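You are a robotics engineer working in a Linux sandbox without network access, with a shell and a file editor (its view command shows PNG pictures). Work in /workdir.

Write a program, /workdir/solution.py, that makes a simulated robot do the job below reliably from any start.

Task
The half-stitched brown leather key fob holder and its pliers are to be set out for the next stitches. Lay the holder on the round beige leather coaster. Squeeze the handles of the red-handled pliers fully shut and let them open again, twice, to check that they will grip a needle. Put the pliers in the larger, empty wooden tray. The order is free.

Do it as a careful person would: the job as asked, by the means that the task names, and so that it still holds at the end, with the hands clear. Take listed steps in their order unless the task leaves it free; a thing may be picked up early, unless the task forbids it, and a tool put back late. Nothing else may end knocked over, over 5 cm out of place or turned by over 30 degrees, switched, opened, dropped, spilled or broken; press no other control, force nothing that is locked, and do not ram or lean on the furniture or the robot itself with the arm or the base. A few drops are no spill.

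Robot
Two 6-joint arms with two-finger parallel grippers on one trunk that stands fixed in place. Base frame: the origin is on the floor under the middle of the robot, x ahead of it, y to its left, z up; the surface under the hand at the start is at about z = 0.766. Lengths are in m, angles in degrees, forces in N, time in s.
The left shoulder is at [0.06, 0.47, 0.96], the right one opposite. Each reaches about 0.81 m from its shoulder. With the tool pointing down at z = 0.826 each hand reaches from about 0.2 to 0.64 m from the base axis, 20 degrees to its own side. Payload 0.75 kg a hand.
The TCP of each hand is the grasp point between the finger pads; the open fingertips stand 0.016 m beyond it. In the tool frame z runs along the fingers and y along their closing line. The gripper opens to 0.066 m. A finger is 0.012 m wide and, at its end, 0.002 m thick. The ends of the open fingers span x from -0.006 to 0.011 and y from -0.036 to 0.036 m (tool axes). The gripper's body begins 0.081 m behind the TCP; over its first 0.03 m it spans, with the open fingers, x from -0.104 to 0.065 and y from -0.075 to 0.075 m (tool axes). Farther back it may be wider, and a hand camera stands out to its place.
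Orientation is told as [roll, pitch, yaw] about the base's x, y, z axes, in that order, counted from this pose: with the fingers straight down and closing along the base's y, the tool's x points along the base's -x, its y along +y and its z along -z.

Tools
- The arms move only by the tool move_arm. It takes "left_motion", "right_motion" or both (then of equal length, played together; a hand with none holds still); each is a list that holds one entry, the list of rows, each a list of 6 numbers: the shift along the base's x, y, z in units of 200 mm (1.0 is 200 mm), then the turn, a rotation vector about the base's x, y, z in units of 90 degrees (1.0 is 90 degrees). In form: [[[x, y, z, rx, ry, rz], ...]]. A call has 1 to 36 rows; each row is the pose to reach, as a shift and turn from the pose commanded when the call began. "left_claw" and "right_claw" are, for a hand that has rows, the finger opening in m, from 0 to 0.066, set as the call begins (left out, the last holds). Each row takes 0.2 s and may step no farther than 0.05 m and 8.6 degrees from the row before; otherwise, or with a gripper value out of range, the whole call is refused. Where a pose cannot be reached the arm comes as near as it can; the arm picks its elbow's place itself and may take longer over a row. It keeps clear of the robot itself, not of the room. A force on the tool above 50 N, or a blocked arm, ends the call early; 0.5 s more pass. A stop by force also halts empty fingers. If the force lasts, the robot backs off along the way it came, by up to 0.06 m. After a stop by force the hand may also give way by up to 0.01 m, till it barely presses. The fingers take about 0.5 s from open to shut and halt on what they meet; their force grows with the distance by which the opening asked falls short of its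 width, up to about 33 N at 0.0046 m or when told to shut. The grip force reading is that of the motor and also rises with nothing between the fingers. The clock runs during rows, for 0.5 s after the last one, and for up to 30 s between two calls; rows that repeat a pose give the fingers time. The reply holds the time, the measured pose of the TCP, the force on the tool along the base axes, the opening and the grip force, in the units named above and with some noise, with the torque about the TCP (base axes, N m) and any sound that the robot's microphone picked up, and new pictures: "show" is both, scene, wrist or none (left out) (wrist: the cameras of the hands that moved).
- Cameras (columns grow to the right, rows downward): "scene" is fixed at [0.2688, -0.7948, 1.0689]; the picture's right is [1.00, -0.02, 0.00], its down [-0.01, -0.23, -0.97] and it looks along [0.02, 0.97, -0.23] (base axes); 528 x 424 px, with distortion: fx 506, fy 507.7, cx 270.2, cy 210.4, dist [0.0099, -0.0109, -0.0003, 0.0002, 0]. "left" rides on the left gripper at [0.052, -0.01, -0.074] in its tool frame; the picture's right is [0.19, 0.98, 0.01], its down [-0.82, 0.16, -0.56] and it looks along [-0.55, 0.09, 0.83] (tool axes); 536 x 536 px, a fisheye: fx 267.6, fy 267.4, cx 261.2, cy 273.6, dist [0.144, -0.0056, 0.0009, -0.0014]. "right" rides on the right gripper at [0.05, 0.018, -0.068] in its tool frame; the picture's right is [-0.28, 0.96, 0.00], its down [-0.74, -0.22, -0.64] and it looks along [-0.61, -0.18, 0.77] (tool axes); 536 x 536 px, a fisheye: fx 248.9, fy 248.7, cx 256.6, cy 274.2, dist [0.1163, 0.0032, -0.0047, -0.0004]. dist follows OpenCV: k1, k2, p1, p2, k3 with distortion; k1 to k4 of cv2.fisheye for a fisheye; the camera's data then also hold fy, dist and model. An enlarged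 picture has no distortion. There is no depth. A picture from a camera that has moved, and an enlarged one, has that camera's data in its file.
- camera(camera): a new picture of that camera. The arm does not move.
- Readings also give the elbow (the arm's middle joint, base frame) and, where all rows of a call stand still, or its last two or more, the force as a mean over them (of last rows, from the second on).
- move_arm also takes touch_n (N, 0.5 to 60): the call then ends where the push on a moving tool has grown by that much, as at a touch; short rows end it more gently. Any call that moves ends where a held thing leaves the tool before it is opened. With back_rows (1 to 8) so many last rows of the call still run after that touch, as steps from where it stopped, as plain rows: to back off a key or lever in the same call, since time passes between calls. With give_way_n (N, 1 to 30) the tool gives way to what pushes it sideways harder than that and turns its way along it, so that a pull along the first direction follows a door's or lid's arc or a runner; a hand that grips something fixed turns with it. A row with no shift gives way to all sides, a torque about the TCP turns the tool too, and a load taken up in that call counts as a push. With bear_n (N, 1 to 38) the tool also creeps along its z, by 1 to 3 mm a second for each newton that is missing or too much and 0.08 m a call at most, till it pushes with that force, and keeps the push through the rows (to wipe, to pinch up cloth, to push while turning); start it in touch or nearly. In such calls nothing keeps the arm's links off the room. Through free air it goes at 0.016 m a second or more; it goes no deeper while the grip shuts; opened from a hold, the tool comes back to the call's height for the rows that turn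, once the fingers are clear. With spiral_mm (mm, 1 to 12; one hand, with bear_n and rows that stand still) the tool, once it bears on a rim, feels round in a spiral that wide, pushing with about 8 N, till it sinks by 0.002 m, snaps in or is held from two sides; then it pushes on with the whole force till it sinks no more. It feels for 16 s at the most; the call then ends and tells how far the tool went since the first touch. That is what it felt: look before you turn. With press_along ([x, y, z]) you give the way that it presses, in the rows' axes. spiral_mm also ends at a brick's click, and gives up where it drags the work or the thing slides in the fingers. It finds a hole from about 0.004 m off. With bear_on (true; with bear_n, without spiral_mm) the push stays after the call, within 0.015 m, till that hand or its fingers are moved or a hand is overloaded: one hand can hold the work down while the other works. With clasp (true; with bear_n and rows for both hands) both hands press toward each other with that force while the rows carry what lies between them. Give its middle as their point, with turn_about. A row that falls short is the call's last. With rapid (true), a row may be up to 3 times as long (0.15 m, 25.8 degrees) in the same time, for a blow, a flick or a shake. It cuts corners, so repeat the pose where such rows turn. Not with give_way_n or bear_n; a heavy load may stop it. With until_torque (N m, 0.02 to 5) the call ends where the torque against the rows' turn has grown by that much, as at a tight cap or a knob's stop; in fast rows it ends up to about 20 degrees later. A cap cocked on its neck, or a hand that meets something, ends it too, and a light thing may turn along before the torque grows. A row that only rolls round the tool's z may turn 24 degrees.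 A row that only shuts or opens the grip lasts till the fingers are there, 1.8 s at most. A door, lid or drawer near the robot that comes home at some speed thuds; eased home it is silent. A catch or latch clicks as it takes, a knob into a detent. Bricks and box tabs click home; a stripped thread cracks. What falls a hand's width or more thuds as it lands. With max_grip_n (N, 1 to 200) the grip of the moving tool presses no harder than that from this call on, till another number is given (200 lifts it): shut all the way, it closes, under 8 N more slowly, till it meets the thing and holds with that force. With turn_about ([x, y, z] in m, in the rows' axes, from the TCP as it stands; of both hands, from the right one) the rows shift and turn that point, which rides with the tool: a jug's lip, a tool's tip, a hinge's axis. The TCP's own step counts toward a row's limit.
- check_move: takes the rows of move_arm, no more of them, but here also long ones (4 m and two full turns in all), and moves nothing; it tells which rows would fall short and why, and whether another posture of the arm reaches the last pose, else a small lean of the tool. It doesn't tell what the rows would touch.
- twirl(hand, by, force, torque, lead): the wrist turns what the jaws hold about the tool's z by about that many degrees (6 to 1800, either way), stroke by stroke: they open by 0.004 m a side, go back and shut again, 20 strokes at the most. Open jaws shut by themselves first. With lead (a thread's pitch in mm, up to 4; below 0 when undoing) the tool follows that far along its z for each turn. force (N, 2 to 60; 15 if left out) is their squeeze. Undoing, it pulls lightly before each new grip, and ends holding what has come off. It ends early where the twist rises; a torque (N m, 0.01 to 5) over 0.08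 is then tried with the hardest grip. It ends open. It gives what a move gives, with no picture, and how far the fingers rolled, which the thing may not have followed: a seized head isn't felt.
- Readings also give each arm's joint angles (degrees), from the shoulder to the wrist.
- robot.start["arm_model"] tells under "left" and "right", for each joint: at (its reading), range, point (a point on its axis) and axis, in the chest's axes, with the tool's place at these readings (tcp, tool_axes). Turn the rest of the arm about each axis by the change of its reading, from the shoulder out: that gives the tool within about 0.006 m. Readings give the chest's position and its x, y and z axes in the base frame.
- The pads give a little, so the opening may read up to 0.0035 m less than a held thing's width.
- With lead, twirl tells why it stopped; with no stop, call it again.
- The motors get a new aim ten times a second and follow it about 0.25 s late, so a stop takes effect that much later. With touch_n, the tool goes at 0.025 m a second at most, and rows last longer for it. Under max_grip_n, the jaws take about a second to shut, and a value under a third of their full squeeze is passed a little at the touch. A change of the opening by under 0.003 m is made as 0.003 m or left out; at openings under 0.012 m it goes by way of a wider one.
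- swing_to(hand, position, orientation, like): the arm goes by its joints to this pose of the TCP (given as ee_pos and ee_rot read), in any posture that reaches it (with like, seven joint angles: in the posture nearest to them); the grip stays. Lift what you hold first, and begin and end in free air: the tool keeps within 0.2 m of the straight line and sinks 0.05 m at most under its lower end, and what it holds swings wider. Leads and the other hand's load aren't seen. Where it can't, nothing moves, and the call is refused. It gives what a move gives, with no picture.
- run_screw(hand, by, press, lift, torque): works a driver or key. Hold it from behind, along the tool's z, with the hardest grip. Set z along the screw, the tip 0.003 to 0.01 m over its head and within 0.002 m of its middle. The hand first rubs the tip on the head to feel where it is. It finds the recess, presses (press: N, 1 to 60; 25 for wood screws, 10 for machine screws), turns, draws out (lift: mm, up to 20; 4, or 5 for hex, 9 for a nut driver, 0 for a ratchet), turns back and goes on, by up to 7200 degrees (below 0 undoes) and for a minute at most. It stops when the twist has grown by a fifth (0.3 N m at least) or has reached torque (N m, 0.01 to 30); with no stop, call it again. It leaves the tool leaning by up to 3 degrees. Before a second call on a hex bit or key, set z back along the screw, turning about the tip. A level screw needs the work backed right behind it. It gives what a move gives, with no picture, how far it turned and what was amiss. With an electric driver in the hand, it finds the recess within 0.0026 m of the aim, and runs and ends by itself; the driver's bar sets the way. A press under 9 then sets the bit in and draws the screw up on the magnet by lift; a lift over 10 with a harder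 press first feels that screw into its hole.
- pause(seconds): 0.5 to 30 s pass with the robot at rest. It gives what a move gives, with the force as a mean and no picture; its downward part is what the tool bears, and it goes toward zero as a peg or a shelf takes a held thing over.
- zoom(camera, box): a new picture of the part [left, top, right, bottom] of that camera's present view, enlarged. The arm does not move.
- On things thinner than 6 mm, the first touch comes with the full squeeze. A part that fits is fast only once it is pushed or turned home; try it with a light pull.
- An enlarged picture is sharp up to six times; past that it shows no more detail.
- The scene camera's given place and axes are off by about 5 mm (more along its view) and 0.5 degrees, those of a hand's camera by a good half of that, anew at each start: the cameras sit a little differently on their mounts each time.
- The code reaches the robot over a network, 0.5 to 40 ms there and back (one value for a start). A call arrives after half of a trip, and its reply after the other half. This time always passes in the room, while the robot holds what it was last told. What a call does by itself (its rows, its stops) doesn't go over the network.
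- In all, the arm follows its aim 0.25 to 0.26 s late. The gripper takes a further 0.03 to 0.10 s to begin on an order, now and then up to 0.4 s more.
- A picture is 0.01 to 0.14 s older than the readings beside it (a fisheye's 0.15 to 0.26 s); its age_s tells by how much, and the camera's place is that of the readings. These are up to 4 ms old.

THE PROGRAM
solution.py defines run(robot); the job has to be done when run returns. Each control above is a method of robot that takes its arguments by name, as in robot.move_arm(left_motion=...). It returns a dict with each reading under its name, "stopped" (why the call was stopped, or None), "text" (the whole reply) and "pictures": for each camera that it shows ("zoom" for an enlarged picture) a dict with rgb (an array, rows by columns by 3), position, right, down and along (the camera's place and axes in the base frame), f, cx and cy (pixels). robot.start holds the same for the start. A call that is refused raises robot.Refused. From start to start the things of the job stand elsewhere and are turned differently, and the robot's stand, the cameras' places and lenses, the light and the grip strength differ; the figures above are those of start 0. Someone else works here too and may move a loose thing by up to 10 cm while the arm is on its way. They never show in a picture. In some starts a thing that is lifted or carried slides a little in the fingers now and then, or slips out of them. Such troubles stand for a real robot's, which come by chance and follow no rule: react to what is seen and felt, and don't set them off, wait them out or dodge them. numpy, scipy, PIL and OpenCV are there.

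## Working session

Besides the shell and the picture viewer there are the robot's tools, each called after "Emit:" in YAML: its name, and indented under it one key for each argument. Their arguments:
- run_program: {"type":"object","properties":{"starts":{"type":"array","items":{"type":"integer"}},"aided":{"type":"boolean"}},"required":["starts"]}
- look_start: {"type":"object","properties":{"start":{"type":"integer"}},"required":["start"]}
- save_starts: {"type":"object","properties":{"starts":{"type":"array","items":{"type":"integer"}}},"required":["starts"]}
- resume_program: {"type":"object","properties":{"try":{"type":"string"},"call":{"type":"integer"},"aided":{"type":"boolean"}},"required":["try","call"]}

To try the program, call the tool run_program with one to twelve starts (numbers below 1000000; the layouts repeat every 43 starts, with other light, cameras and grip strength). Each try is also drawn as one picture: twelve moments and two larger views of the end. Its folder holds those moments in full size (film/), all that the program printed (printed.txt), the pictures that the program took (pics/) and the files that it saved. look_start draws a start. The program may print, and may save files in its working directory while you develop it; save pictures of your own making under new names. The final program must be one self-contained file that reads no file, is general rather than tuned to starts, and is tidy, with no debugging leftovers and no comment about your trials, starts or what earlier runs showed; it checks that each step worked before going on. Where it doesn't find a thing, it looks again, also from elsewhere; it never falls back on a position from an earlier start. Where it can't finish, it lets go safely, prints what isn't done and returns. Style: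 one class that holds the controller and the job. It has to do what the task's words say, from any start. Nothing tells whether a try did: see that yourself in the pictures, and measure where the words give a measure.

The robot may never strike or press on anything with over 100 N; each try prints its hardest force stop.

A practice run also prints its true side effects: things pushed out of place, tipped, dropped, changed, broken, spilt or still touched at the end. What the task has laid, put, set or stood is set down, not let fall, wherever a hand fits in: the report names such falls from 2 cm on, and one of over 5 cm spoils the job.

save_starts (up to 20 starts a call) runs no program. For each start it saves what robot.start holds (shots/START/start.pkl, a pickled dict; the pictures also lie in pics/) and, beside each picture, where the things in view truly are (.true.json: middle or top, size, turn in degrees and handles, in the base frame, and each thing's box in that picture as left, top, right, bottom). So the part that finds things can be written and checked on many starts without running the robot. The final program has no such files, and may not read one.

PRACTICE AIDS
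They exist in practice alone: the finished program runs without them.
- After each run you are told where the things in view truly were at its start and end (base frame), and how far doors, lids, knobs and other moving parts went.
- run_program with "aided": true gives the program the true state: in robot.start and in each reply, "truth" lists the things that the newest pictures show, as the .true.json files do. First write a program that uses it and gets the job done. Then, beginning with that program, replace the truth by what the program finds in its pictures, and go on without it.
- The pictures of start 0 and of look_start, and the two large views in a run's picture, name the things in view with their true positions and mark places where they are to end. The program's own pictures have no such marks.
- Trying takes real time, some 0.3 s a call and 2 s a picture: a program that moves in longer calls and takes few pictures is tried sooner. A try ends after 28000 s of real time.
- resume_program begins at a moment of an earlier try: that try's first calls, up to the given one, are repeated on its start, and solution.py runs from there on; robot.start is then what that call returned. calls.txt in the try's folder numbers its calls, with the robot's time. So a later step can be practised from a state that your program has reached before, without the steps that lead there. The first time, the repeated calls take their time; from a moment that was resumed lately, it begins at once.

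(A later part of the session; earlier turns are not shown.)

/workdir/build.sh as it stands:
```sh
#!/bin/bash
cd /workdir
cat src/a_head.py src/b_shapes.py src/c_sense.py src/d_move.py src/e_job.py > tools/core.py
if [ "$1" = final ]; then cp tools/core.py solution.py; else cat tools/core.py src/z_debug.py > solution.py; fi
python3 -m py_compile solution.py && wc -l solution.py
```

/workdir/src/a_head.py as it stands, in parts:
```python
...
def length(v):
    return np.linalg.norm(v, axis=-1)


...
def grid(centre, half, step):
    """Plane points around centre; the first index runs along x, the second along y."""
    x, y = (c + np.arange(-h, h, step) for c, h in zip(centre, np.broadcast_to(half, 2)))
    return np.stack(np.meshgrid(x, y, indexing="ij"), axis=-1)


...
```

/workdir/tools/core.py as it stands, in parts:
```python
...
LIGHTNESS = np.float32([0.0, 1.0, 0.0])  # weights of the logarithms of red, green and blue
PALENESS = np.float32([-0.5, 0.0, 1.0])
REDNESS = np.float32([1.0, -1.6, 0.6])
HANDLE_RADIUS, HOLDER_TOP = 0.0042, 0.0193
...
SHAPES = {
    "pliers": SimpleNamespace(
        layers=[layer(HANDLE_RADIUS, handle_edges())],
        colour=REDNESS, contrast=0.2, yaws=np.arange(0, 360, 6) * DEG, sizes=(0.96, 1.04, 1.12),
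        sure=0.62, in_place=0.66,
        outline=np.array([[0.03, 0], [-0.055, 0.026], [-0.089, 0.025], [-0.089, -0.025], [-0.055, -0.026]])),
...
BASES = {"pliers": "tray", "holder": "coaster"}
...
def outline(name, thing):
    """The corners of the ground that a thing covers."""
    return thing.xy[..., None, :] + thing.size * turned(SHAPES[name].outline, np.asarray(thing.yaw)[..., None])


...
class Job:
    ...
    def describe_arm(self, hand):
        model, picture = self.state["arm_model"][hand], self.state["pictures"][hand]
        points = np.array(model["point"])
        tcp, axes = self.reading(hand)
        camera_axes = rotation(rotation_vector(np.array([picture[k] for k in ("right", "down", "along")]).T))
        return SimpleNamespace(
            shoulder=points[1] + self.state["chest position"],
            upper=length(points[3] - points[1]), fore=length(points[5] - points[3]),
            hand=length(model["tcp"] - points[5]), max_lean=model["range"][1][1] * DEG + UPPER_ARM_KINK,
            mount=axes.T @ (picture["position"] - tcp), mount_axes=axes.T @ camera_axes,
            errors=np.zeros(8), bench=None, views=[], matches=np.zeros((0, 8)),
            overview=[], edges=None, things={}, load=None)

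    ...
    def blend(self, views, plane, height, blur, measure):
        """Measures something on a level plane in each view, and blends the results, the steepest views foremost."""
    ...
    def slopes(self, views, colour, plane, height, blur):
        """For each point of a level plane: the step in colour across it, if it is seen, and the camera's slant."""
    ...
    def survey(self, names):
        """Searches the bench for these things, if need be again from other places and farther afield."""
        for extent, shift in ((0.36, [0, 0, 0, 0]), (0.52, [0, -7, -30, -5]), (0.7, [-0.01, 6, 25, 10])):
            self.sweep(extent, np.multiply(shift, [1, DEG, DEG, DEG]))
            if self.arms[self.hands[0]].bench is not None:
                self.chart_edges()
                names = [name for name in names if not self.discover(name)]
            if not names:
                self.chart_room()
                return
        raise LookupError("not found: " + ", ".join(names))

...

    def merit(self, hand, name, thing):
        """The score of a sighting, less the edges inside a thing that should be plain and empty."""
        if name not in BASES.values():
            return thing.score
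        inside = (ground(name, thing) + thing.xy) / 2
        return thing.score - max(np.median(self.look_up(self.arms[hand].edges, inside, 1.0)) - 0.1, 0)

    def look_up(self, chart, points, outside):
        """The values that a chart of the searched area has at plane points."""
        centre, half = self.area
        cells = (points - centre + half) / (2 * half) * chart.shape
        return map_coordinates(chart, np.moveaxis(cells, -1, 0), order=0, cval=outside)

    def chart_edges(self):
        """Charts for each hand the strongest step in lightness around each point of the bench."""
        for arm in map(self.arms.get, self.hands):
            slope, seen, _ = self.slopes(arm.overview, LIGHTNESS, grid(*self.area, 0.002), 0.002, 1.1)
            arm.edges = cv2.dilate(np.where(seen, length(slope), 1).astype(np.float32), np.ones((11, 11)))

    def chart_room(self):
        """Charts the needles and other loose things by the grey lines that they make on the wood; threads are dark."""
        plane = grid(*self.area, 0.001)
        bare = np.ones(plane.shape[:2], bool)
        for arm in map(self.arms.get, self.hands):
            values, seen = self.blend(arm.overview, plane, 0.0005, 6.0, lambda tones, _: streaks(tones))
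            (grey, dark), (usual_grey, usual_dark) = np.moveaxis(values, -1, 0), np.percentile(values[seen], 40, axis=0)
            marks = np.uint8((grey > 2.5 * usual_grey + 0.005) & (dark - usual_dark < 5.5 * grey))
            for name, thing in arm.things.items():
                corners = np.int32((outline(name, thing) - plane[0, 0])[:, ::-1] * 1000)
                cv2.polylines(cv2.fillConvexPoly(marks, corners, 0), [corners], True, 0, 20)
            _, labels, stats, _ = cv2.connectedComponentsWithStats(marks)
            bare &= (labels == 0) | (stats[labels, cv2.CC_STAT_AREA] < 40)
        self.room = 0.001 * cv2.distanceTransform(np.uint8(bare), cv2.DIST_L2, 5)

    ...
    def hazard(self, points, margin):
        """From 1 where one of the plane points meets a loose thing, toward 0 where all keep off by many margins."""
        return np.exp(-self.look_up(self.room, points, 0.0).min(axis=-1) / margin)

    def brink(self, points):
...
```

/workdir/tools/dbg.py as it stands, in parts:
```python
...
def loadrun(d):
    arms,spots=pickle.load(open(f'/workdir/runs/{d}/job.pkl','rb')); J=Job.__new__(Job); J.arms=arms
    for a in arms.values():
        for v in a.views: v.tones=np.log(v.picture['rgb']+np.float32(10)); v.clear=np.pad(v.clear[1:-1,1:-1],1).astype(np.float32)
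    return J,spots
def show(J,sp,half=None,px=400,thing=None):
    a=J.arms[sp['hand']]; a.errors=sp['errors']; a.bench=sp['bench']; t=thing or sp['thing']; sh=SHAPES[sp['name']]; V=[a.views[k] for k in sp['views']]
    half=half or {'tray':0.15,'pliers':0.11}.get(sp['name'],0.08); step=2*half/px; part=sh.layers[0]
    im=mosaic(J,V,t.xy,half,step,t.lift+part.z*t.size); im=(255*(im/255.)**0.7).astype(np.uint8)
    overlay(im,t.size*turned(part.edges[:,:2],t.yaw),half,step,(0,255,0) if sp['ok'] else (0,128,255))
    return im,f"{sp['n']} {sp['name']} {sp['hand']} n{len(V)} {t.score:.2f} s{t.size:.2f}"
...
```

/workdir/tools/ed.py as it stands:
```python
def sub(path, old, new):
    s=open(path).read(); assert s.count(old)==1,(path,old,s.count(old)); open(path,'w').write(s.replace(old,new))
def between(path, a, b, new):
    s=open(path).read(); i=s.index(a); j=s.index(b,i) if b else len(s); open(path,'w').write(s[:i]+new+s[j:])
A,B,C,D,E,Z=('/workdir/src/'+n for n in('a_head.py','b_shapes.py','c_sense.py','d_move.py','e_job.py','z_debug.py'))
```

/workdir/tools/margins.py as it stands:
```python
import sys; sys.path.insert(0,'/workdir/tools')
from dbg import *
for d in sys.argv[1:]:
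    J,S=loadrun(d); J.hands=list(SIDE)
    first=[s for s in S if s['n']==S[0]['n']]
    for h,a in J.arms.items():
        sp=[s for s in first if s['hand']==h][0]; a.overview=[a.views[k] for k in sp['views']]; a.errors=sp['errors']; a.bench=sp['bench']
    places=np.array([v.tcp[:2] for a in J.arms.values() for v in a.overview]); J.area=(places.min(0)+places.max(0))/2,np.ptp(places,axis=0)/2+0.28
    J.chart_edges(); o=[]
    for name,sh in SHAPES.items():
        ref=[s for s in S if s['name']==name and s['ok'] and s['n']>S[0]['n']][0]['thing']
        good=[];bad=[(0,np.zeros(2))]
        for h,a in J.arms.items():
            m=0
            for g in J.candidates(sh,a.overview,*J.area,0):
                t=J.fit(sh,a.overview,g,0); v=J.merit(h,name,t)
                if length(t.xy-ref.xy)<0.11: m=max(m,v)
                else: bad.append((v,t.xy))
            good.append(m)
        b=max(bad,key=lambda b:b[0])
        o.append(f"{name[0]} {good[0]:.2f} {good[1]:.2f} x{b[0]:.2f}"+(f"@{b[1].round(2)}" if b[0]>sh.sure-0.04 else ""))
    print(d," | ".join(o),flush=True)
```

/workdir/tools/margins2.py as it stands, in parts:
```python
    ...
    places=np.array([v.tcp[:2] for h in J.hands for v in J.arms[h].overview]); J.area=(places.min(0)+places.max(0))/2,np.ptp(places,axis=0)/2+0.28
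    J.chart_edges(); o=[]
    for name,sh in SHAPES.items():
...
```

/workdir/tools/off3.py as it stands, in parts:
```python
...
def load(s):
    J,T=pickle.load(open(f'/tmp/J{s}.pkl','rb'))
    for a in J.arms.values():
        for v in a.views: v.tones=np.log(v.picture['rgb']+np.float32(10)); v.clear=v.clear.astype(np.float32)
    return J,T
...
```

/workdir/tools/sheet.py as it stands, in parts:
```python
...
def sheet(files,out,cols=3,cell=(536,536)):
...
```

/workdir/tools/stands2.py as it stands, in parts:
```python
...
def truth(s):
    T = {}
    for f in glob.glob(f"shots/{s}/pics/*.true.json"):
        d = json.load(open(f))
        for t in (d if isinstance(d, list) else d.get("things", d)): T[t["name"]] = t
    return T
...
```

```bash
cd /workdir && cat > /tmp/t.py <<'EOF'
import sys,glob; sys.path.insert(0,'/workdir/tools')
from dbg import *
R=sum((pickle.load(open(f,'rb')) for f in sorted(glob.glob('/tmp/mg_*'))),[])
ims=[]
def second(r): return sorted([t.score for t in r['singles']])[-2]
for r in R:
    if not r['true'] and r['merit']>=SHAPES[r['name']].sure:
        print(r['run'],r['name'],r['hand'],r['thing'].xy.round(2),"size %.2f merit %.2f"%(r['thing'].size,r['merit']),[round(float(t.score),2) for t in r['halves']],round(second(r),2)); ims.append((r['im'],r['run']+r['name']))
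for name in SHAPES:
    best={}
    for r in R:
        if r['true'] and r['name']==name: best.setdefault(r['run'],[]).append(r)
    print(name,"halves min (best hand)",np.sort([max(min(t.score for t in r['halves']) for r in v) for v in best.values()])[:8].round(2),"second",np.sort([max(second(r) for r in v) for v in best.values()])[:8].round(2))
    print("   all hands",np.sort([min(t.score for t in r['halves']) for v in best.values() for r in v])[:12].round(2),np.sort([second(r) for v in best.values() for r in v])[:12].round(2))
sheet(ims,'/workdir/view/a.png',6,(200,200))
EOF
python3 /tmp/t.py
```

```text
009_start0 holder right [ 0.57 -0.67] size 1.09 merit 0.53 [0.03, 0.53] 0.2
009_start0 coaster left [0.39 0.57] size 0.92 merit 0.90 [0.77, 0.86] 0.66
009_start4 coaster right [ 0.42 -0.59] size 0.84 merit 0.94 [0.0, 0.95] 0.0
009_start5 coaster left [0.41 0.6 ] size 1.07 merit 0.92 [0.77, 0.92] 0.7
010_start16 coaster right [ 0.74 -0.53] size 0.80 merit 0.74 [0.62, 0.94] 0.92
010_start17 tray left [ 0.33 -0.39] size 0.99 merit 0.63 [0.35, 0.7] 0.35
019_start43 coaster left [0.39 0.57] size 0.91 merit 0.89 [0.72, 0.87] 0.72
019_start44 tray right [ 0.48 -0.08] size 1.09 merit 0.64 [0.61, 0.66] 0.61
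019_start45 coaster right [ 0.56 -0.4 ] size 0.86 merit 0.72 [0.9, 0.91] 0.93
019_start45 coaster right [ 0.62 -0.42] size 1.22 merit 0.74 [0.03, 0.81] 0.19
020_start44 coaster left [0.67 0.47] size 0.87 merit 0.60 [0.61, 0.6] 0.6
020_start49 coaster left [0.54 0.25] size 0.86 merit 0.61 [0.59, 0.63] 0.61
020_start49 tray left [ 0.35 -0.23] size 0.85 merit 0.63 [0.2, 0.63] 0.2
021_start10 coaster right [0.58 0.13] size 0.85 merit 0.62 [0.0, 0.62] 0.56
pliers halves min (best hand) [0.51 0.8  0.8  0.81 0.81 0.81 0.82 0.82] second [0.51 0.81 0.81 0.82 0.82 0.82 0.83 0.83]
   all hands [0.03 0.34 0.41 0.45 0.47 0.51 0.69 0.72 0.75 0.76 0.78 0.78] [0.03 0.34 0.41 0.45 0.47 0.51 0.69 0.75 0.75 0.76 0.77 0.78]
holder halves min (best hand) [0.14 0.17 0.44 0.51 0.51 0.56 0.57 0.57] second [0.1  0.14 0.51 0.51 0.6  0.6  0.6  0.65]
   all hands [0.   0.   0.   0.   0.03 0.06 0.07 0.14 0.17 0.4  0.42 0.44] [0.   0.   0.   0.   0.01 0.06 0.08 0.1  0.14 0.32 0.4  0.5 ]
coaster halves min (best hand) [0.77 0.88 0.91 0.93 0.93 0.93 0.95 0.95] second [0.88 0.9  0.91 0.93 0.93 0.93 0.95 0.95]
   all hands [0.   0.   0.33 0.4  0.47 0.55 0.62 0.7  0.73 0.75 0.75 0.77] [0.   0.   0.33 0.4  0.45 0.47 0.51 0.53 0.55 0.62 0.73 0.75]
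tray halves min (best hand) [0.79 0.82 0.83 0.83 0.83 0.83 0.84 0.84] second [0.76 0.76 0.77 0.79 0.8  0.8  0.8  0.83]
   all hands [0.25 0.33 0.34 0.35 0.37 0.39 0.39 0.41 0.43 0.43 0.44 0.45] [0.25 0.33 0.34 0.35 0.39 0.39 0.41 0.42 0.43 0.44 0.44 0.44]
```

View /workdir/view/a.png

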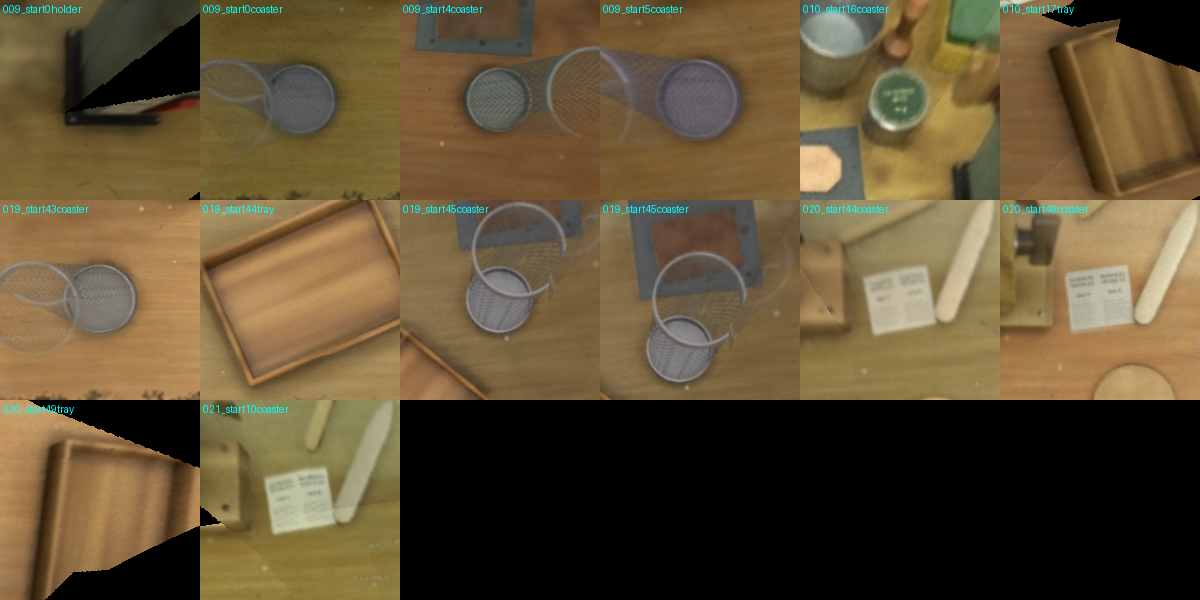

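```bash
cd /workdir && (L=($(for d in $(ls -d runs/009_* runs/010_* runs/019_* runs/020_* runs/021_* runs/025_* | sed 's/runs\///'); do [ -f /tmp/mg_$d.pkl ] || echo $d; done)); n=$(( ${#L[@]} / 2 ))
OMP_NUM_THREADS=1 timeout 500 python3 tools/margins2.py ${L[@]:0:$n} & OMP_NUM_THREADS=1 timeout 500 python3 tools/margins2.py ${L[@]:$n}; wait)
cat > /tmp/t.py <<'EOF'
import sys,glob; sys.path.insert(0,'/workdir/tools')
from dbg import *
R=sum((pickle.load(open(f,'rb')) for f in sorted(glob.glob('/tmp/mg_*'))),[])
for name in ("coaster","tray"):
  for tr in (True,False):
    X=[]
    for r in R:
        if r['name']==name and r['true']==tr:
            t=np.log(r['im']+10.); rr=length(grid((0,0),0.12,0.0012))[:t.shape[0],:t.shape[1]]
            i=np.median(t[rr<0.025],0); o=np.median(t[(rr>0.06)&(r['im'].max(2)>0)],0)
            X.append([i[0]-i[1],i[0]-i[2],(i-o)[0]-(i-o)[1],(i-o)[0]-(i-o)[2],(i-o)[0],(i-o)[1]])
    X=np.array(X); print(name,tr,len(X),"cols: R-G R-B d(R-G) d(R-B) dR dG\n",np.percentile(X,[0,10,50,90,100],axis=0).round(2))
EOF
python3 /tmp/t.py
```

```text
coaster True 57 cols: R-G R-B d(R-G) d(R-B) dR dG
 [[ 0.    0.   -0.19 -0.55 -2.69 -2.54]
 [ 0.14  0.42 -0.13 -0.5   0.07  0.15]
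 [ 0.2   0.51 -0.02 -0.24  0.24  0.27]
 [ 0.25  0.59  0.06 -0.09  0.34  0.35]
 [ 0.3   0.68  0.09 -0.03  0.49  0.44]]
coaster False 48 cols: R-G R-B d(R-G) d(R-B) dR dG
 [[-0.22 -0.01 -0.34 -0.76 -0.73 -0.64]
 [-0.04  0.04 -0.23 -0.55 -0.42 -0.39]
 [ 0.1   0.28 -0.04 -0.17 -0.22 -0.18]
 [ 0.21  0.42  0.08 -0.01  0.11  0.27]
 [ 0.26  0.51  0.12  0.07  0.34  0.46]]
tray True 117 cols: R-G R-B d(R-G) d(R-B) dR dG
 [[ 0.18  0.49 -0.1  -0.32 -0.04 -0.06]
 [ 0.2   0.57 -0.05 -0.25  0.05  0.07]
 [ 0.25  0.65  0.01 -0.02  0.14  0.14]
 [ 0.31  0.75  0.06  0.07  0.22  0.24]
 [ 0.37  0.94  0.13  0.17  0.38  0.3 ]]
tray False 5 cols: R-G R-B d(R-G) d(R-B) dR dG
 [[ 0.19  0.6  -0.07 -0.05  0.01  0.05]
 [ 0.21  0.63 -0.05 -0.02  0.02  0.06]
 [ 0.25  0.66 -0.01  0.06  0.11  0.13]
 [ 0.31  0.76  0.08  0.09  0.24  0.16]
 [ 0.34  0.82  0.11  0.09  0.29  0.19]]
```

```bash
cd /workdir && python3 - <<'EOF'
import sys; sys.path.insert(0,"tools")
from ed import *
between(C, "    def merit(", "    def look_up(", '''    def merit(self, hand, name, thing):
        """The score of a sighting; a tray or coaster loses by edges inside it, and by being grey."""
        if name not in BASES.values():
            return thing.score
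        views, inside = self.arms[hand].overview, grid(thing.xy, 0.55 * SHAPES[name].outline[:, 1].max(), 0.002)
        slope, seen, _ = self.slopes(views, LIGHTNESS, inside, 0.002, 1.1)
        edges = np.median(cv2.dilate(np.where(seen, length(slope), 1), np.ones((11, 11))))
        warmth = np.median(self.blend(views, inside, 0.002, 1.1, lambda tones, _: tones)[0] @ WARMTH)
        return thing.score - max(edges - 0.1, 0) - 0.6 * max(0.55 - warmth, 0)

''')
between(C, "    def look_up(", "    def chart_room(", "")
sub(C, "                self.chart_edges()\n", "")
sub(C, "overview=[], edges=None, things={}", "overview=[], things={}")
sub(C, "(0.36, [0, 0, 0, 0]), (0.52,", "(0.42, [0, 0, 0, 0]), (0.55,")
sub(B, "REDNESS = ", "WARMTH = np.float32([1.0, 0.0, -1.0])\nREDNESS = ")
sub(E, '''        return np.exp(-self.look_up(self.room, points, 0.0).min(axis=-1) / margin)
''', '''        centre, half = self.area
        cells = np.moveaxis((points - centre + half) * 1000, -1, 0)
        return np.exp(-map_coordinates(self.room, cells, order=0).min(axis=-1) / margin)
''')
for f in ("margins.py","margins2.py"): sub("/workdir/tools/"+f,"J.chart_edges(); ","")
EOF
./build.sh; python3 - <<'EOF'
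import sys,json,glob; sys.path.insert(0,"tools")
import numpy as np
from collections import Counter
from stands2 import truth
TT=[truth(s) for s in range(30)]
c=Counter(n for T in TT for n in T); print([(n,k) for n,k in c.items() if k<12])
for s,T in enumerate(TT):
    X={k[:9]:np.array(T[k]["centre"][:2]) for k in ("leather key fob holder","leather coaster blank","needle-nose pliers","finished work tray")}
    b=T["leather coaster blank"]["foot_top_z"][0]; o=[]
    for n,t in T.items():
        top=t.get("foot_top_z",[0,t["centre"][2]+0.04*("clamp" in n)])[1]-b
        if top>0.07 and n!="lid":
            k=min(X,key=lambda k:np.linalg.norm(X[k]-t["centre"][:2])); d=np.array(t["centre"][:2])-X[k]
            if np.linalg.norm(d)<0.28: o.append(f"{n} h{top:.2f} {k} {np.linalg.norm(d):.2f}")
    if o: print(s,o)
EOF
```

```text
1341 solution.py
[('glue spatula', 6), ('edge gum bottle', 3), ('lid', 10), ('car key fob unlock button', 10), ('saddle tan dye bottle', 4), ('leather offcut', 4), ('broken needle point', 10), ('thread tail', 5), ('car key fob lock button', 8), ('black dye bottle', 1), ('pencil', 7), ('punching pad', 2), ('granite slab', 2), ('ballpoint pen', 3), ('car key fob', 3), ('pen pot', 1), ('dye dish', 1), ('snap setting anvil', 1)]
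0 ['clamp screw h0.12 leather c 0.18', 'clamp jaw h0.12 leather c 0.24']
1 ['saddle tan dye bottle h0.14 leather c 0.23']
2 ['clamp screw h0.12 leather c 0.25']
3 ['clamp screw h0.12 leather c 0.19']
5 ['saddle tan dye bottle h0.13 finished  0.26']
6 ['clamp screw h0.13 leather c 0.19']
7 ['clamp screw h0.12 leather c 0.23']
9 ['clamp screw h0.12 needle-no 0.22']
10 ['clamp screw h0.13 leather c 0.24']
11 ['clamp screw h0.12 needle-no 0.23']
12 ['edge gum bottle h0.15 finished  0.25']
13 ['saddle tan dye bottle h0.12 finished  0.17', 'clamp screw h0.12 leather c 0.23']
14 ['clamp screw h0.12 leather c 0.23', 'edge gum bottle h0.14 finished  0.21']
16 ['clamp screw h0.12 leather c 0.19']
17 ['clamp screw h0.12 leather c 0.24']
19 ['clamp screw h0.12 leather c 0.25']
20 ['clamp screw h0.12 leather c 0.14', 'clamp jaw h0.12 leather c 0.18', 'pen pot h0.10 leather c 0.20']
21 ['clamp screw h0.12 leather c 0.25']
23 ['clamp screw h0.12 leather c 0.20', 'clamp jaw h0.12 leather c 0.26']
24 ['clamp screw h0.12 leather c 0.22', 'clamp jaw h0.12 leather c 0.27']
25 ['saddle tan dye bottle h0.12 leather c 0.19']
27 ['clamp screw h0.12 leather c 0.27']
28 ['clamp jaw h0.12 leather c 0.25', 'clamp screw h0.12 leather c 0.20']
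29 ['clamp screw h0.12 leather c 0.23']
```

```bash
cd /workdir && cat > /tmp/t.py <<'EOF'
import sys,glob; sys.path.insert(0,'/workdir/tools')
from dbg import *
out={}
for f in sorted(glob.glob('/tmp/mg_*')):
    R=pickle.load(open(f,'rb')); d=R[0]['run']; J,S=loadrun(d)
    first=[s for s in S if s['n']==S[0]['n']]
    for h in {r['hand'] for r in R}:
        a=J.arms[h]; sp=[s for s in first if s['hand']==h][0]; a.overview=[a.views[k] for k in sp['views']]; a.errors=sp['errors']; a.bench=sp['bench']
    for name in ("coaster","tray"):
        m=[(r['true'],J.merit(r['hand'],name,r['thing'])) for r in R if r['name']==name]
        out.setdefault(name,[]).append((max(v for t,v in m if t),max([v for t,v in m if not t]+[0])))
for n,v in out.items():
    v=np.array(v); print(n,len(v),"true",np.sort(v[:,0])[:6].round(2),"false",np.sort(v[:,1])[-6:].round(2))
EOF
OMP_NUM_THREADS=1 python3 /tmp/t.py
```

```text
coaster 31 true [0.82 0.87 0.87 0.87 0.88 0.91] false [0.5  0.57 0.58 0.62 0.63 0.64]
tray 31 true [0.67 0.8  0.88 0.88 0.89 0.89] false [0.   0.61 0.63 0.64 0.65 0.68]
```

Emit:
run_program:
  starts: [68,71,53,55,69,47]
  aided: true

```text
start 68: the program ran to its end; ended at 299 s after 141 calls; force stops 0; side effects: none; picture: runs/026_start68/film.png
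truly, at the start (base frame, m): leather key fob holder middle [0.203, 0.994, 0.775], turned -63.0 degrees; leather coaster blank middle [0.06, 0.747, 0.766], turned 125.0 degrees; pliers handle middle [0.23, 0.708, 0.769], turned to 11.0 degrees (shut 11.0, open 0.0); needle-nose pliers middle [0.222, 0.731, 0.768], turned 179.0 degrees; finished work tray middle [0.438, 0.725, 0.776], turned 36.0 degrees; lid middle [-0.122, 0.797, 0.885], turned -160.0 degrees; clamp screw middle [-0.085, 0.987, 0.845], turned to 0.0 degrees (shut 0.0, open 720.0); saddle tan dye bottle middle [-0.122, 0.797, 0.827], turned -160.0 degrees; opened needle packet middle [-0.013, 0.971, 0.765], its own corners [[-0.046, 0.938, 0.764], [0.022, 0.941, 0.764], [0.02, 1.003, 0.764], [-0.049, 1.001, 0.764]], 100% lying open; bone folder middle [0.064, 1.001, 0.767], turned 60.0 degrees; clamp jaw middle [-0.159, 0.994, 0.846], slid to 0.0 (shut 0.0, open 0.008); car key fob middle [0.202, 0.996, 0.773], turned -63.0 degrees; waxed thread middle [0.27, 0.921, 0.765]; glue spatula middle [0.04, 1.086, 0.767], turned 23.0 degrees; waxed thread middle [0.194, 1.061, 0.767]; lid middle [0.116, 1.188, 0.885], turned -38.0 degrees
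truly, at the end (base frame, m): leather key fob holder middle [0.063, 0.745, 0.779], turned -64.0 degrees; leather coaster blank middle [0.059, 0.748, 0.766], turned 125.0 degrees; pliers handle middle [0.426, 0.729, 0.774], turned to 11.0 degrees (shut 11.0, open 0.0); needle-nose pliers middle [0.448, 0.717, 0.774], turned 41.0 degrees; finished work tray middle [0.438, 0.725, 0.776], turned 36.0 degrees; car key fob lock button middle [0.074, 0.735, 0.783], slid to -0.0 (shut 0.0, open 0.001); car key fob unlock button middle [0.062, 0.729, 0.783], slid to -0.0 (shut 0.0, open 0.001); thread tail middle [0.105, 0.75, 0.768]; car key fob middle [0.06, 0.747, 0.776], turned -64.0 degrees
truly, parts that move: pliers handle turns from 11 (shut) to 0 (open) degrees: 11 at the start, -0 to 11 on the way, 11 at the end; clamp screw turns from 0 (shut) to 720 (open) degrees: 0 at the start, 0 to 0 on the way, 0 at the end; clamp jaw slides from 0 (shut) to 8 (open) mm: 0 at the start, 0 to 0 on the way, 0 at the end; car key fob unlock button slides from 0 (shut) to 1 (open) mm: -0 at the start, -0 to -0 on the way, -0 at the end; car key fob lock button slides from 0 (shut) to 1 (open) mm: -0 at the start, -0 to -0 on the way, -0 at the end; thread burner button slides from 0 (shut) to 2 (open) mm: -0 at the start, -0 to -0 on the way, -0 at the end; bench lamp head turns from -35 (shut) to 25 (open) degrees: -0 at the start, -0 to -0 on the way, -0 at the end; red key loop rivet slides from 0 (shut) to 2 (open) mm: -0 at the start, -0 to -0 on the way, -0 at the end
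calls 141 cpu 94

start 71: the program ran to its end; ended at 258 s after 127 calls; force stops 0; side effects: none; picture: runs/026_start71/film.png
truly, at the start (base frame, m): leather key fob holder middle [0.543, -0.486, 0.769], turned -150.0 degrees; leather coaster blank middle [0.362, -0.326, 0.76], turned 113.0 degrees; pliers handle middle [0.288, -0.445, 0.763], turned to 11.0 degrees (shut 11.0, open 0.0); needle-nose pliers middle [0.273, -0.426, 0.763], turned -160.0 degrees; finished work tray middle [0.269, -0.799, 0.77], turned 176.0 degrees; clamp jaw middle [0.525, -0.13, 0.839], slid to 0.0 (shut 0.0, open 0.007); spare harness needle middle [0.435, -0.386, 0.759], turned -72.0 degrees; broken needle point middle [0.441, -0.358, 0.759], turned -57.0 degrees; spare harness needle middle [0.485, -0.43, 0.759], turned -118.0 degrees; spare harness needle middle [0.489, -0.441, 0.759], turned -107.0 degrees; waxed thread middle [0.489, -0.548, 0.759]; clamp screw middle [0.521, -0.202, 0.838], turned to 0.0 degrees (shut 0.0, open 720.0); leather offcut middle [0.568, -0.053, 0.76], turned 57.0 degrees; leather offcut middle [0.592, -0.065, 0.76], turned -15.0 degrees; bone folder middle [0.543, -0.348, 0.761], turned -27.0 degrees; punching pad middle [0.592, 0.125, 0.789], turned -95.0 degrees
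truly, at the end (base frame, m): leather key fob holder middle [0.364, -0.327, 0.773], turned -150.0 degrees; leather coaster blank middle [0.364, -0.325, 0.76], turned 114.0 degrees; pliers handle middle [0.271, -0.806, 0.769], turned to 11.0 degrees (shut 11.0, open 0.0); needle-nose pliers middle [0.261, -0.784, 0.768], turned -177.0 degrees; finished work tray middle [0.27, -0.803, 0.77], turned 175.0 degrees; car key fob unlock button middle [0.348, -0.328, 0.777], slid to -0.0 (shut 0.0, open 0.001); spare harness needle middle [0.435, -0.386, 0.759], turned -72.0 degrees; waxed thread middle [0.434, -0.48, 0.76]; broken needle point middle [0.441, -0.358, 0.759], turned -57.0 degrees; spare harness needle middle [0.485, -0.43, 0.759], turned -118.0 degrees; spare harness needle middle [0.489, -0.441, 0.759], turned -107.0 degrees; waxed thread middle [0.502, -0.46, 0.764]; bone folder middle [0.543, -0.348, 0.761], turned -27.0 degrees; opened needle packet middle [0.509, -0.274, 0.759], its own corners [[0.475, -0.243, 0.759], [0.481, -0.311, 0.759], [0.543, -0.305, 0.759], [0.536, -0.238, 0.759]], 100% lying open; clamp screw middle [0.521, -0.202, 0.838], turned to 0.0 degrees (shut 0.0, open 720.0); thread burner middle [0.505, -0.682, 0.766], turned -26.0 degrees
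truly, parts that move: pliers handle turns from 11 (shut) to 0 (open) degrees: 11 at the start, -0 to 11 on the way, 11 at the end; clamp jaw slides from 0 (shut) to 7 (open) mm: 0 at the start, 0 to 0 on the way, 0 at the end; clamp screw turns from 0 (shut) to 720 (open) degrees: 0 at the start, 0 to 0 on the way, 0 at the end; thread burner button slides from 0 (shut) to 2 (open) mm: -0 at the start, -0 to -0 on the way, -0 at the end; car key fob unlock button slides from 0 (shut) to 1 (open) mm: -0 at the start, -0 to -0 on the way, -0 at the end; car key fob lock button slides from 0 (shut) to 1 (open) mm: -0 at the start, -0 to -0 on the way, -0 at the end; red key loop ring turns from -140 (shut) to 140 (open) degrees: -0 at the start, -0 to -0 on the way, -0 at the end
calls 127 cpu 67

start 53: the program ran to its end; ended at 273 s after 136 calls; force stops 0; side effects: none; picture: runs/026_start53/film.png
truly, at the start (base frame, m): leather key fob holder middle [0.646, -0.112, 0.879], turned -146.0 degrees; leather coaster blank middle [0.405, 0.064, 0.868], turned 31.0 degrees; pliers handle middle [0.384, -0.107, 0.871], turned to 11.0 degrees (shut 11.0, open 0.0); needle-nose pliers middle [0.358, -0.116, 0.871], turned -91.0 degrees; finished work tray middle [0.423, -0.384, 0.878], turned -87.0 degrees; spare harness needle middle [0.555, -0.042, 0.867], turned -111.0 degrees; spare harness needle middle [0.589, -0.05, 0.867], turned -132.0 degrees; opened needle packet middle [0.591, 0.128, 0.867], its own corners [[0.55, 0.16, 0.866], [0.562, 0.084, 0.866], [0.632, 0.095, 0.866], [0.62, 0.171, 0.866]], 100% lying open; clamp screw middle [0.6, 0.21, 0.957], turned to 0.0 degrees (shut 0.0, open 720.0); bone folder middle [0.636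, 0.046, 0.869], turned -23.0 degrees; thread burner middle [0.633, -0.349, 0.875], turned -35.0 degrees; waxed thread middle [0.628, -0.227, 0.87]; lid middle [0.609, -0.531, 1.023], turned 69.0 degrees; car key fob unlock button middle [0.627, -0.115, 0.883], slid to -0.0 (shut 0.0, open 0.001); thread burner button middle [0.644, -0.357, 0.885], slid to -0.0 (shut 0.0, open 0.002); harness needle middle [0.641, -0.232, 0.867], turned 106.0 degrees
truly, at the end (base frame, m): leather key fob holder middle [0.404, 0.06, 0.883], turned -94.0 degrees; leather coaster blank middle [0.405, 0.064, 0.868], turned 31.0 degrees; pliers handle middle [0.438, -0.375, 0.877], turned to 11.0 degrees (shut 11.0, open 0.0); needle-nose pliers middle [0.413, -0.387, 0.877], turned -85.0 degrees; finished work tray middle [0.424, -0.383, 0.878], turned -87.0 degrees; lid middle [0.382, -0.673, 1.001], turned -91.0 degrees; black dye bottle middle [0.382, -0.673, 0.936], turned -91.0 degrees; lid middle [0.609, -0.531, 1.023], turned 69.0 degrees; clamp jaw middle [0.598, 0.294, 0.959], slid to 0.0 (shut 0.0, open 0.009); edge gum bottle middle [0.609, -0.531, 0.947], turned 69.0 degrees; clamp screw middle [0.6, 0.21, 0.957], turned to 0.0 degrees (shut 0.0, open 720.0); thread burner middle [0.633, -0.349, 0.875], turned -35.0 degrees; leather offcut middle [0.64, 0.404, 0.868], turned 12.0 degrees; thread burner button middle [0.644, -0.357, 0.885], slid to -0.0 (shut 0.0, open 0.002); car key fob middle [0.404, 0.062, 0.88], turned -94.0 degrees; car key fob unlock button middle [0.395, 0.043, 0.887], slid to -0.0 (shut 0.0, open 0.001)
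truly, parts that move: pliers handle turns from 11 (shut) to 0 (open) degrees: 11 at the start, -0 to 11 on the way, 11 at the end; clamp screw turns from 0 (shut) to 720 (open) degrees: 0 at the start, 0 to 0 on the way, 0 at the end; car key fob unlock button slides from 0 (shut) to 1 (open) mm: -0 at the start, -0 to -0 on the way, -0 at the end; thread burner button slides from 0 (shut) to 2 (open) mm: -0 at the start, -0 to -0 on the way, -0 at the end; car key fob lock button slides from 0 (shut) to 1 (open) mm: -0 at the start, -0 to -0 on the way, -0 at the end; clamp jaw slides from 0 (shut) to 9 (open) mm: 0 at the start, 0 to 0 on the way, 0 at the end; burnisher spindle turns from 0 (shut) to 360 (open) degrees: 0 at the start, 0 to 0 on the way, 0 at the end; burnisher switch turns from -13 (shut) to 13 (open) degrees: -13 at the start, -13 to -13 on the way, -13 at the end
calls 136 cpu 77

start 55: the program ran to its end; ended at 718 s after 362 calls; force stops 0; side effects: none; picture: runs/026_start55/film.png
truly, at the start (base frame, m): leather key fob holder middle [0.584, -0.064, 0.858], turned -148.0 degrees; leather coaster blank middle [0.419, 0.07, 0.847], turned -99.0 degrees; pliers handle middle [0.275, -0.085, 0.851], turned to 11.0 degrees (shut 11.0, open 0.0); needle-nose pliers middle [0.275, -0.113, 0.85], turned -20.0 degrees; finished work tray middle [0.354, -0.294, 0.859], turned -91.0 degrees; spare harness needle middle [0.485, -0.022, 0.846], turned -56.0 degrees; broken needle point middle [0.523, 0.07, 0.846], turned -80.0 degrees; spare harness needle middle [0.524, 0.048, 0.846], turned -77.0 degrees; spare harness needle middle [0.55, 0.012, 0.846], turned -116.0 degrees; opened needle packet middle [0.538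, 0.174, 0.846], its own corners [[0.498, 0.207, 0.846], [0.508, 0.132, 0.846], [0.577, 0.14, 0.846], [0.568, 0.216, 0.846]], 100% lying open; bone folder middle [0.579, 0.092, 0.849], turned -25.0 degrees; clamp screw middle [0.549, 0.255, 0.935], turned to 0.0 degrees (shut 0.0, open 720.0); car key fob unlock button middle [0.566, -0.066, 0.862], slid to -0.0 (shut 0.0, open 0.001); car key fob lock button middle [0.573, -0.078, 0.862], slid to -0.0 (shut 0.0, open 0.001); lid middle [0.403, -0.544, 0.99], turned 5.0 degrees; thread burner middle [0.514, -0.38, 0.855], turned -87.0 degrees
truly, at the end (base frame, m): leather key fob holder middle [0.419, 0.071, 0.862], turned -147.0 degrees; leather coaster blank middle [0.42, 0.07, 0.847], turned -99.0 degrees; pliers handle middle [0.343, -0.3, 0.857], turned to 11.0 degrees (shut 11.0, open 0.0); needle-nose pliers middle [0.368, -0.289, 0.857], turned 94.0 degrees; finished work tray middle [0.351, -0.294, 0.859], turned -91.0 degrees; lid middle [0.403, -0.544, 0.99], turned 5.0 degrees; edge gum bottle middle [0.403, -0.544, 0.92], turned 5.0 degrees; clamp jaw middle [0.55, 0.337, 0.937], slid to 0.0 (shut 0.0, open 0.008); thread burner button middle [0.515, -0.394, 0.864], slid to -0.0 (shut 0.0, open 0.002); leather offcut middle [0.513, 0.43, 0.847], turned 45.0 degrees; thread burner middle [0.514, -0.38, 0.855], turned -87.0 degrees; clamp screw middle [0.549, 0.255, 0.935], turned to 0.0 degrees (shut 0.0, open 720.0); thread spool middle [0.591, -0.438, 0.868], turned -52.0 degrees; car key fob unlock button middle [0.401, 0.069, 0.866], slid to -0.0 (shut 0.0, open 0.001); opened needle packet middle [0.538, 0.174, 0.846], its own corners [[0.498, 0.207, 0.846], [0.508, 0.132, 0.846], [0.577, 0.14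, 0.846], [0.568, 0.216, 0.846]], 100% lying open; leather offcut middle [0.633, 0.452, 0.847], turned -21.0 degrees
truly, parts that move: pliers handle turns from 11 (shut) to 0 (open) degrees: 11 at the start, -0 to 11 on the way, 11 at the end; clamp screw turns from 0 (shut) to 720 (open) degrees: 0 at the start, 0 to 0 on the way, 0 at the end; car key fob unlock button slides from 0 (shut) to 1 (open) mm: -0 at the start, -0 to -0 on the way, -0 at the end; car key fob lock button slides from 0 (shut) to 1 (open) mm: -0 at the start, -0 to -0 on the way, -0 at the end; thread burner button slides from 0 (shut) to 2 (open) mm: -0 at the start, -0 to -0 on the way, -0 at the end; clamp jaw slides from 0 (shut) to 8 (open) mm: 0 at the start, 0 to 0 on the way, 0 at the end; burnisher spindle turns from 0 (shut) to 360 (open) degrees: 0 at the start, 0 to 0 on the way, 0 at the end; burnisher switch turns from -13 (shut) to 13 (open) degrees: -13 at the start, -13 to -13 on the way, -13 at the end
Trouble: not found: coaster
Trouble: not found: coaster
Not done: lay the holder on the coaster
calls 362 cpu 117

start 69: the program ran to its end; ended at 254 s after 123 calls; force stops 0; side effects: none; picture: runs/026_start69/film.png
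truly, at the start (base frame, m): leather key fob holder middle [0.589, 0.119, 0.874], turned -147.0 degrees; leather coaster blank middle [0.273, 0.256, 0.863], turned 24.0 degrees; pliers handle middle [0.321, 0.103, 0.867], turned to 11.0 degrees (shut 11.0, open 0.0); needle-nose pliers middle [0.305, 0.126, 0.866], turned -165.0 degrees; finished work tray middle [0.335, -0.267, 0.875], turned 87.0 degrees; spare harness needle middle [0.46, 0.21, 0.862], turned -48.0 degrees; spare harness needle middle [0.471, 0.244, 0.862], turned -75.0 degrees; broken needle point middle [0.482, 0.269, 0.862], turned -123.0 degrees; thread burner middle [0.514, -0.183, 0.87], turned -78.0 degrees; waxed thread middle [0.514, 0.039, 0.863]; spare harness needle middle [0.532, 0.186, 0.862], turned -114.0 degrees; thread burner button middle [0.517, -0.197, 0.88], slid to -0.0 (shut 0.0, open 0.002); car key fob lock button middle [0.579, 0.104, 0.878], slid to -0.0 (shut 0.0, open 0.001); harness needle middle [0.563, 0.046, 0.862], turned 18.0 degrees; bone folder middle [0.582, 0.276, 0.865], turned -24.0 degrees; opened needle packet middle [0.539, 0.359, 0.862], its own corners [[0.499, 0.392, 0.861], [0.509, 0.316, 0.861], [0.579, 0.326, 0.861], [0.569, 0.402, 0.861]], 100% lying open
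truly, at the end (base frame, m): leather key fob holder middle [0.265, 0.257, 0.878], turned 172.0 degrees; leather coaster blank middle [0.274, 0.257, 0.863], turned 23.0 degrees; pliers handle middle [0.353, -0.262, 0.873], turned to 11.0 degrees (shut 11.0, open 0.0); needle-nose pliers middle [0.327, -0.272, 0.873], turned -88.0 degrees; finished work tray middle [0.336, -0.266, 0.875], turned 87.0 degrees; lid middle [0.419, -0.534, 0.981], turned -73.0 degrees; black dye bottle middle [0.419, -0.534, 0.923], turned -73.0 degrees; car key fob unlock button middle [0.25, 0.267, 0.882], slid to -0.0 (shut 0.0, open 0.001); car key fob lock button middle [0.248, 0.252, 0.882], slid to -0.0 (shut 0.0, open 0.001); car key fob middle [0.269, 0.257, 0.875], turned 173.0 degrees; clamp screw middle [0.55, 0.441, 0.952], turned to 0.0 degrees (shut 0.0, open 720.0); clamp jaw middle [0.549, 0.525, 0.954], slid to 0.0 (shut 0.0, open 0.009); broken needle point middle [0.482, 0.269, 0.862], turned -123.0 degrees; spare harness needle middle [0.471, 0.244, 0.862], turned -75.0 degrees; opened needle packet middle [0.539, 0.359, 0.862], its own corners [[0.499, 0.392, 0.861], [0.509, 0.316, 0.861], [0.579, 0.326, 0.861], [0.569, 0.402, 0.861]], 100% lying open; spare harness needle middle [0.46, 0.21, 0.862], turned -48.0 degrees
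truly, parts that move: pliers handle turns from 11 (shut) to 0 (open) degrees: 11 at the start, -0 to 11 on the way, 11 at the end; thread burner button slides from 0 (shut) to 2 (open) mm: -0 at the start, -0 to -0 on the way, -0 at the end; car key fob lock button slides from 0 (shut) to 1 (open) mm: -0 at the start, -0 to -0 on the way, -0 at the end; clamp screw turns from 0 (shut) to 720 (open) degrees: 0 at the start, 0 to 0 on the way, 0 at the end; clamp jaw slides from 0 (shut) to 9 (open) mm: 0 at the start, 0 to 0 on the way, 0 at the end; car key fob unlock button slides from 0 (shut) to 1 (open) mm: -0 at the start, -0 to -0 on the way, -0 at the end
calls 123 cpu 55

start 47: the program ran to its end; ended at 247 s after 115 calls; force stops 0; side effects: none; picture: runs/026_start47/film.png
truly, at the start (base frame, m): leather key fob holder middle [0.586, -0.061, 0.756], turned -151.0 degrees; leather coaster blank middle [0.415, 0.128, 0.747], turned 65.0 degrees; pliers handle middle [0.322, -0.028, 0.75], turned to 11.0 degrees (shut 11.0, open 0.0); needle-nose pliers middle [0.318, -0.004, 0.75], turned 170.0 degrees; finished work tray middle [0.346, -0.352, 0.758], turned 176.0 degrees; spare harness needle middle [0.483, 0.035, 0.746], turned -89.0 degrees; spare harness needle middle [0.475, 0.01, 0.746], turned -76.0 degrees; clamp screw middle [0.571, 0.224, 0.825], turned to 0.0 degrees (shut 0.0, open 720.0); thread burner button middle [0.526, -0.281, 0.762], slid to -0.0 (shut 0.0, open 0.002); thread burner middle [0.534, -0.271, 0.753], turned -128.0 degrees; opened needle packet middle [0.557, 0.152, 0.746], its own corners [[0.523, 0.184, 0.745], [0.528, 0.116, 0.745], [0.59, 0.121, 0.745], [0.585, 0.188, 0.745]],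 100% lying open; waxed thread middle [0.53, -0.121, 0.746]; bone folder middle [0.589, 0.077, 0.748], turned -28.0 degrees; clamp jaw middle [0.576, 0.297, 0.826], slid to 0.0 (shut 0.0, open 0.008); car key fob unlock button middle [0.569, -0.062, 0.76], slid to -0.0 (shut 0.0, open 0.001); thread tail middle [0.585, -0.098, 0.746]
truly, at the end (base frame, m): leather key fob holder middle [0.413, 0.127, 0.76], turned -131.0 degrees; leather coaster blank middle [0.416, 0.13, 0.747], turned 65.0 degrees; pliers handle middle [0.342, -0.339, 0.756], turned to 11.0 degrees (shut 11.0, open 0.0); needle-nose pliers middle [0.352, -0.361, 0.755], turned 4.0 degrees; finished work tray middle [0.348, -0.345, 0.758], turned 175.0 degrees; pen pot middle [0.426, -0.591, 0.793], turned -73.0 degrees; thread spool middle [0.565, -0.421, 0.767], turned -99.0 degrees; thread burner button middle [0.526, -0.281, 0.762], slid to -0.0 (shut 0.0, open 0.002); clamp jaw middle [0.576, 0.297, 0.826], slid to 0.0 (shut 0.0, open 0.008); leather wallet back middle [0.534, -0.571, 0.748], turned -90.0 degrees; thread burner middle [0.534, -0.271, 0.753], turned -128.0 degrees; car key fob unlock button middle [0.399, 0.12, 0.764], slid to -0.0 (shut 0.0, open 0.001); clamp screw middle [0.571, 0.224, 0.825], turned to 0.0 degrees (shut 0.0, open 720.0); car key fob middle [0.415, 0.129, 0.757], turned -131.0 degrees; car key fob lock button middle [0.408, 0.111, 0.764], slid to -0.0 (shut 0.0, open 0.001); leather offcut middle [0.603, 0.372, 0.747], turned -5.0 degrees
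truly, parts that move: pliers handle turns from 11 (shut) to 0 (open) degrees: 11 at the start, -0 to 11 on the way, 11 at the end; clamp screw turns from 0 (shut) to 720 (open) degrees: 0 at the start, 0 to 0 on the way, 0 at the end; thread burner button slides from 0 (shut) to 2 (open) mm: -0 at the start, -0 to -0 on the way, -0 at the end; clamp jaw slides from 0 (shut) to 8 (open) mm: 0 at the start, 0 to 0 on the way, 0 at the end; car key fob unlock button slides from 0 (shut) to 1 (open) mm: -0 at the start, -0 to -0 on the way, -0 at the end; car key fob lock button slides from 0 (shut) to 1 (open) mm: -0 at the start, -0 to -0 on the way, -0 at the end
calls 115 cpu 56
```

```bash
cd /workdir && grep -E "coaster (left|right)|not confirmed coaster" runs/026_start55/log.txt | cut -c1-150 | head -16; grep -h "same coaster" runs/026_*/log.txt runs/02[01]_*/log.txt | awk '{print $(NF-3),$(NF-1)}' | tr '\n' ';'; OMP_NUM_THREADS=1 python3 - <<'EOF'
import sys; sys.path.insert(0,'/workdir/tools')
from dbg import *
J,S=loadrun("026_start55"); ims=[]
for sp in [s for s in S if s['name']=='coaster'][1:5]:
    ims.append(show(J,sp))
sheet(ims,'/workdir/view/a.png',4,(400,400))
EOF
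```

```text
[32 t59] see coaster right 6 xy [432.7  64.7] yaw -2.0 size 1.078 lift 0.0 score 0.75/0.75 seen 1.00 [0.64, 0.6, 0.37]
[32 t59] see coaster left 6 xy [424.5  76.8] yaw -2.8 size 1.080 lift 0.0 score 0.83/0.83 seen 1.00 [0.49, 0.35, 0.34]
[85 t180] same coaster right 1 xy [433.2  63.9] yaw 0.5 size 1.078 lift 0.0 score 0.77/0.77 seen 1.00 []
[110 t221]   not confirmed coaster xy [433.5  63.5] yaw -0.6 size 1.076 lift 0.0 score 0.32/0.32 seen 0.78
[110 t221] MISS coaster right 1 xy [550.5 162.5] yaw 2.4 size 0.837 lift 0.0 score 0.60/0.60 seen 1.00 [0.45, 0.3, 0.0]
[112 t225]   not confirmed coaster xy [434.6  63.1] yaw -0.4 size 1.076 lift 0.0 score 0.35/0.43 seen 0.58
[112 t225] MISS coaster right 1 xy [495.3 -22.2] yaw -1.2 size 1.095 lift 0.0 score 0.29/0.29 seen 1.00 [0.29, 0.28, 0.19]
[114 t232]   not confirmed coaster xy [431.5  62.6] yaw 2.6 size 1.072 lift 0.0 score 0.40/0.44 seen 0.63
[114 t232] MISS coaster right 1 xy [432.4  -0.6] yaw 3.0 size 0.888 lift 0.0 score 0.28/0.28 seen 0.79 [0.27, 0.22, 0.18]
[142 t284] see coaster right 6 xy [551.3 161.8] yaw 2.1 size 0.832 lift 0.0 score 0.61/0.61 seen 0.92 [0.56, 0.52, 0.51]
[142 t284] MISS coaster left 6 xy [543.7 181.8] yaw 0.6 size 0.847 lift 0.0 score 0.47/0.47 seen 1.00 [0.36, 0.34, 0.31]
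[180 t355] see coaster right 12 xy [ 713.3 -515.1] yaw 0.1 size 0.946 lift 0.0 score 0.84/0.84 seen 1.00 [0.77, 0.61, 0.38]
[180 t355] see coaster left 6 xy [ 739.6 -564.8] yaw -1.3 size 0.999 lift 0.0 score 0.71/0.71 seen 1.00 [0.48, 0.4, 0.35]
[231 t455] see coaster right 18 xy [ 412.2 -568.7] yaw 3.1 size 0.926 lift 0.0 score 0.65/0.65 seen 1.00 [0.58, 0.52, 0.43]
[231 t455] MISS coaster left 6 xy [542.6 182. ] yaw 0.3 size 0.834 lift 0.0 score 0.47/0.47 seen 1.00 [0.32, 0.28, 0.28]
[236 t470]   not confirmed coaster xy [433.1  63. ] yaw 2.2 size 1.074 lift 0.0 score 0.33/0.33 seen 0.77
0.92/0.92 1.00;0.60/0.69 0.62;0.63/0.70 0.63;0.97/0.97 0.93;0.83/0.83 0.78;0.74/0.90 0.58;0.77/0.77 1.00;0.85/0.85 1.00;0.58/0.65 0.63;0.54/0.60 0.63;0.95/0.95 1.00;0.91/0.91 0.75;0.91/0.91 0.75;0.89/0.89 1.00;0.70/0.70 0.74;0.67/0.67 0.75;0.98/0.98 1.00;0.98/0.98 1.00;0.98/0.98 1.00;0.98/0.98 1.00;0.96/0.96 0.85;0.93/0.93 0.89;0.94/0.94 1.00;0.94/0.94 1.00;0.87/0.87 0.79;0.86/0.86 0.81;0.86/0.86 1.00;0.58/0.64 0.63;0.55/0.61 0.63;0.95/0.95 1.00;0.96/0.96 1.00;0.87/0.87 0.78;0.88/0.88 0.78;0.97/0.97 1.00;0.97/0.97 1.00;0.93/0.93 0.77;0.93/0.93 0.77;0.98/0.98 1.00;0.98/0.98 1.00;0.96/0.96 0.81;0.96/0.96 0.81;0.96/0.96 1.00;0.91/0.91 0.81;0.90/0.90 0.82;0.95/0.95 1.00;0.95/0.95 0.90;0.76/0.95 0.56;0.95/0.95 0.90;0.95/0.95 0.90;0.83/0.83 0.78;0.84/0.84 0.78;0.97/0.97 1.00;0.93/0.93 0.86;0.93/0.93 0.86;
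```

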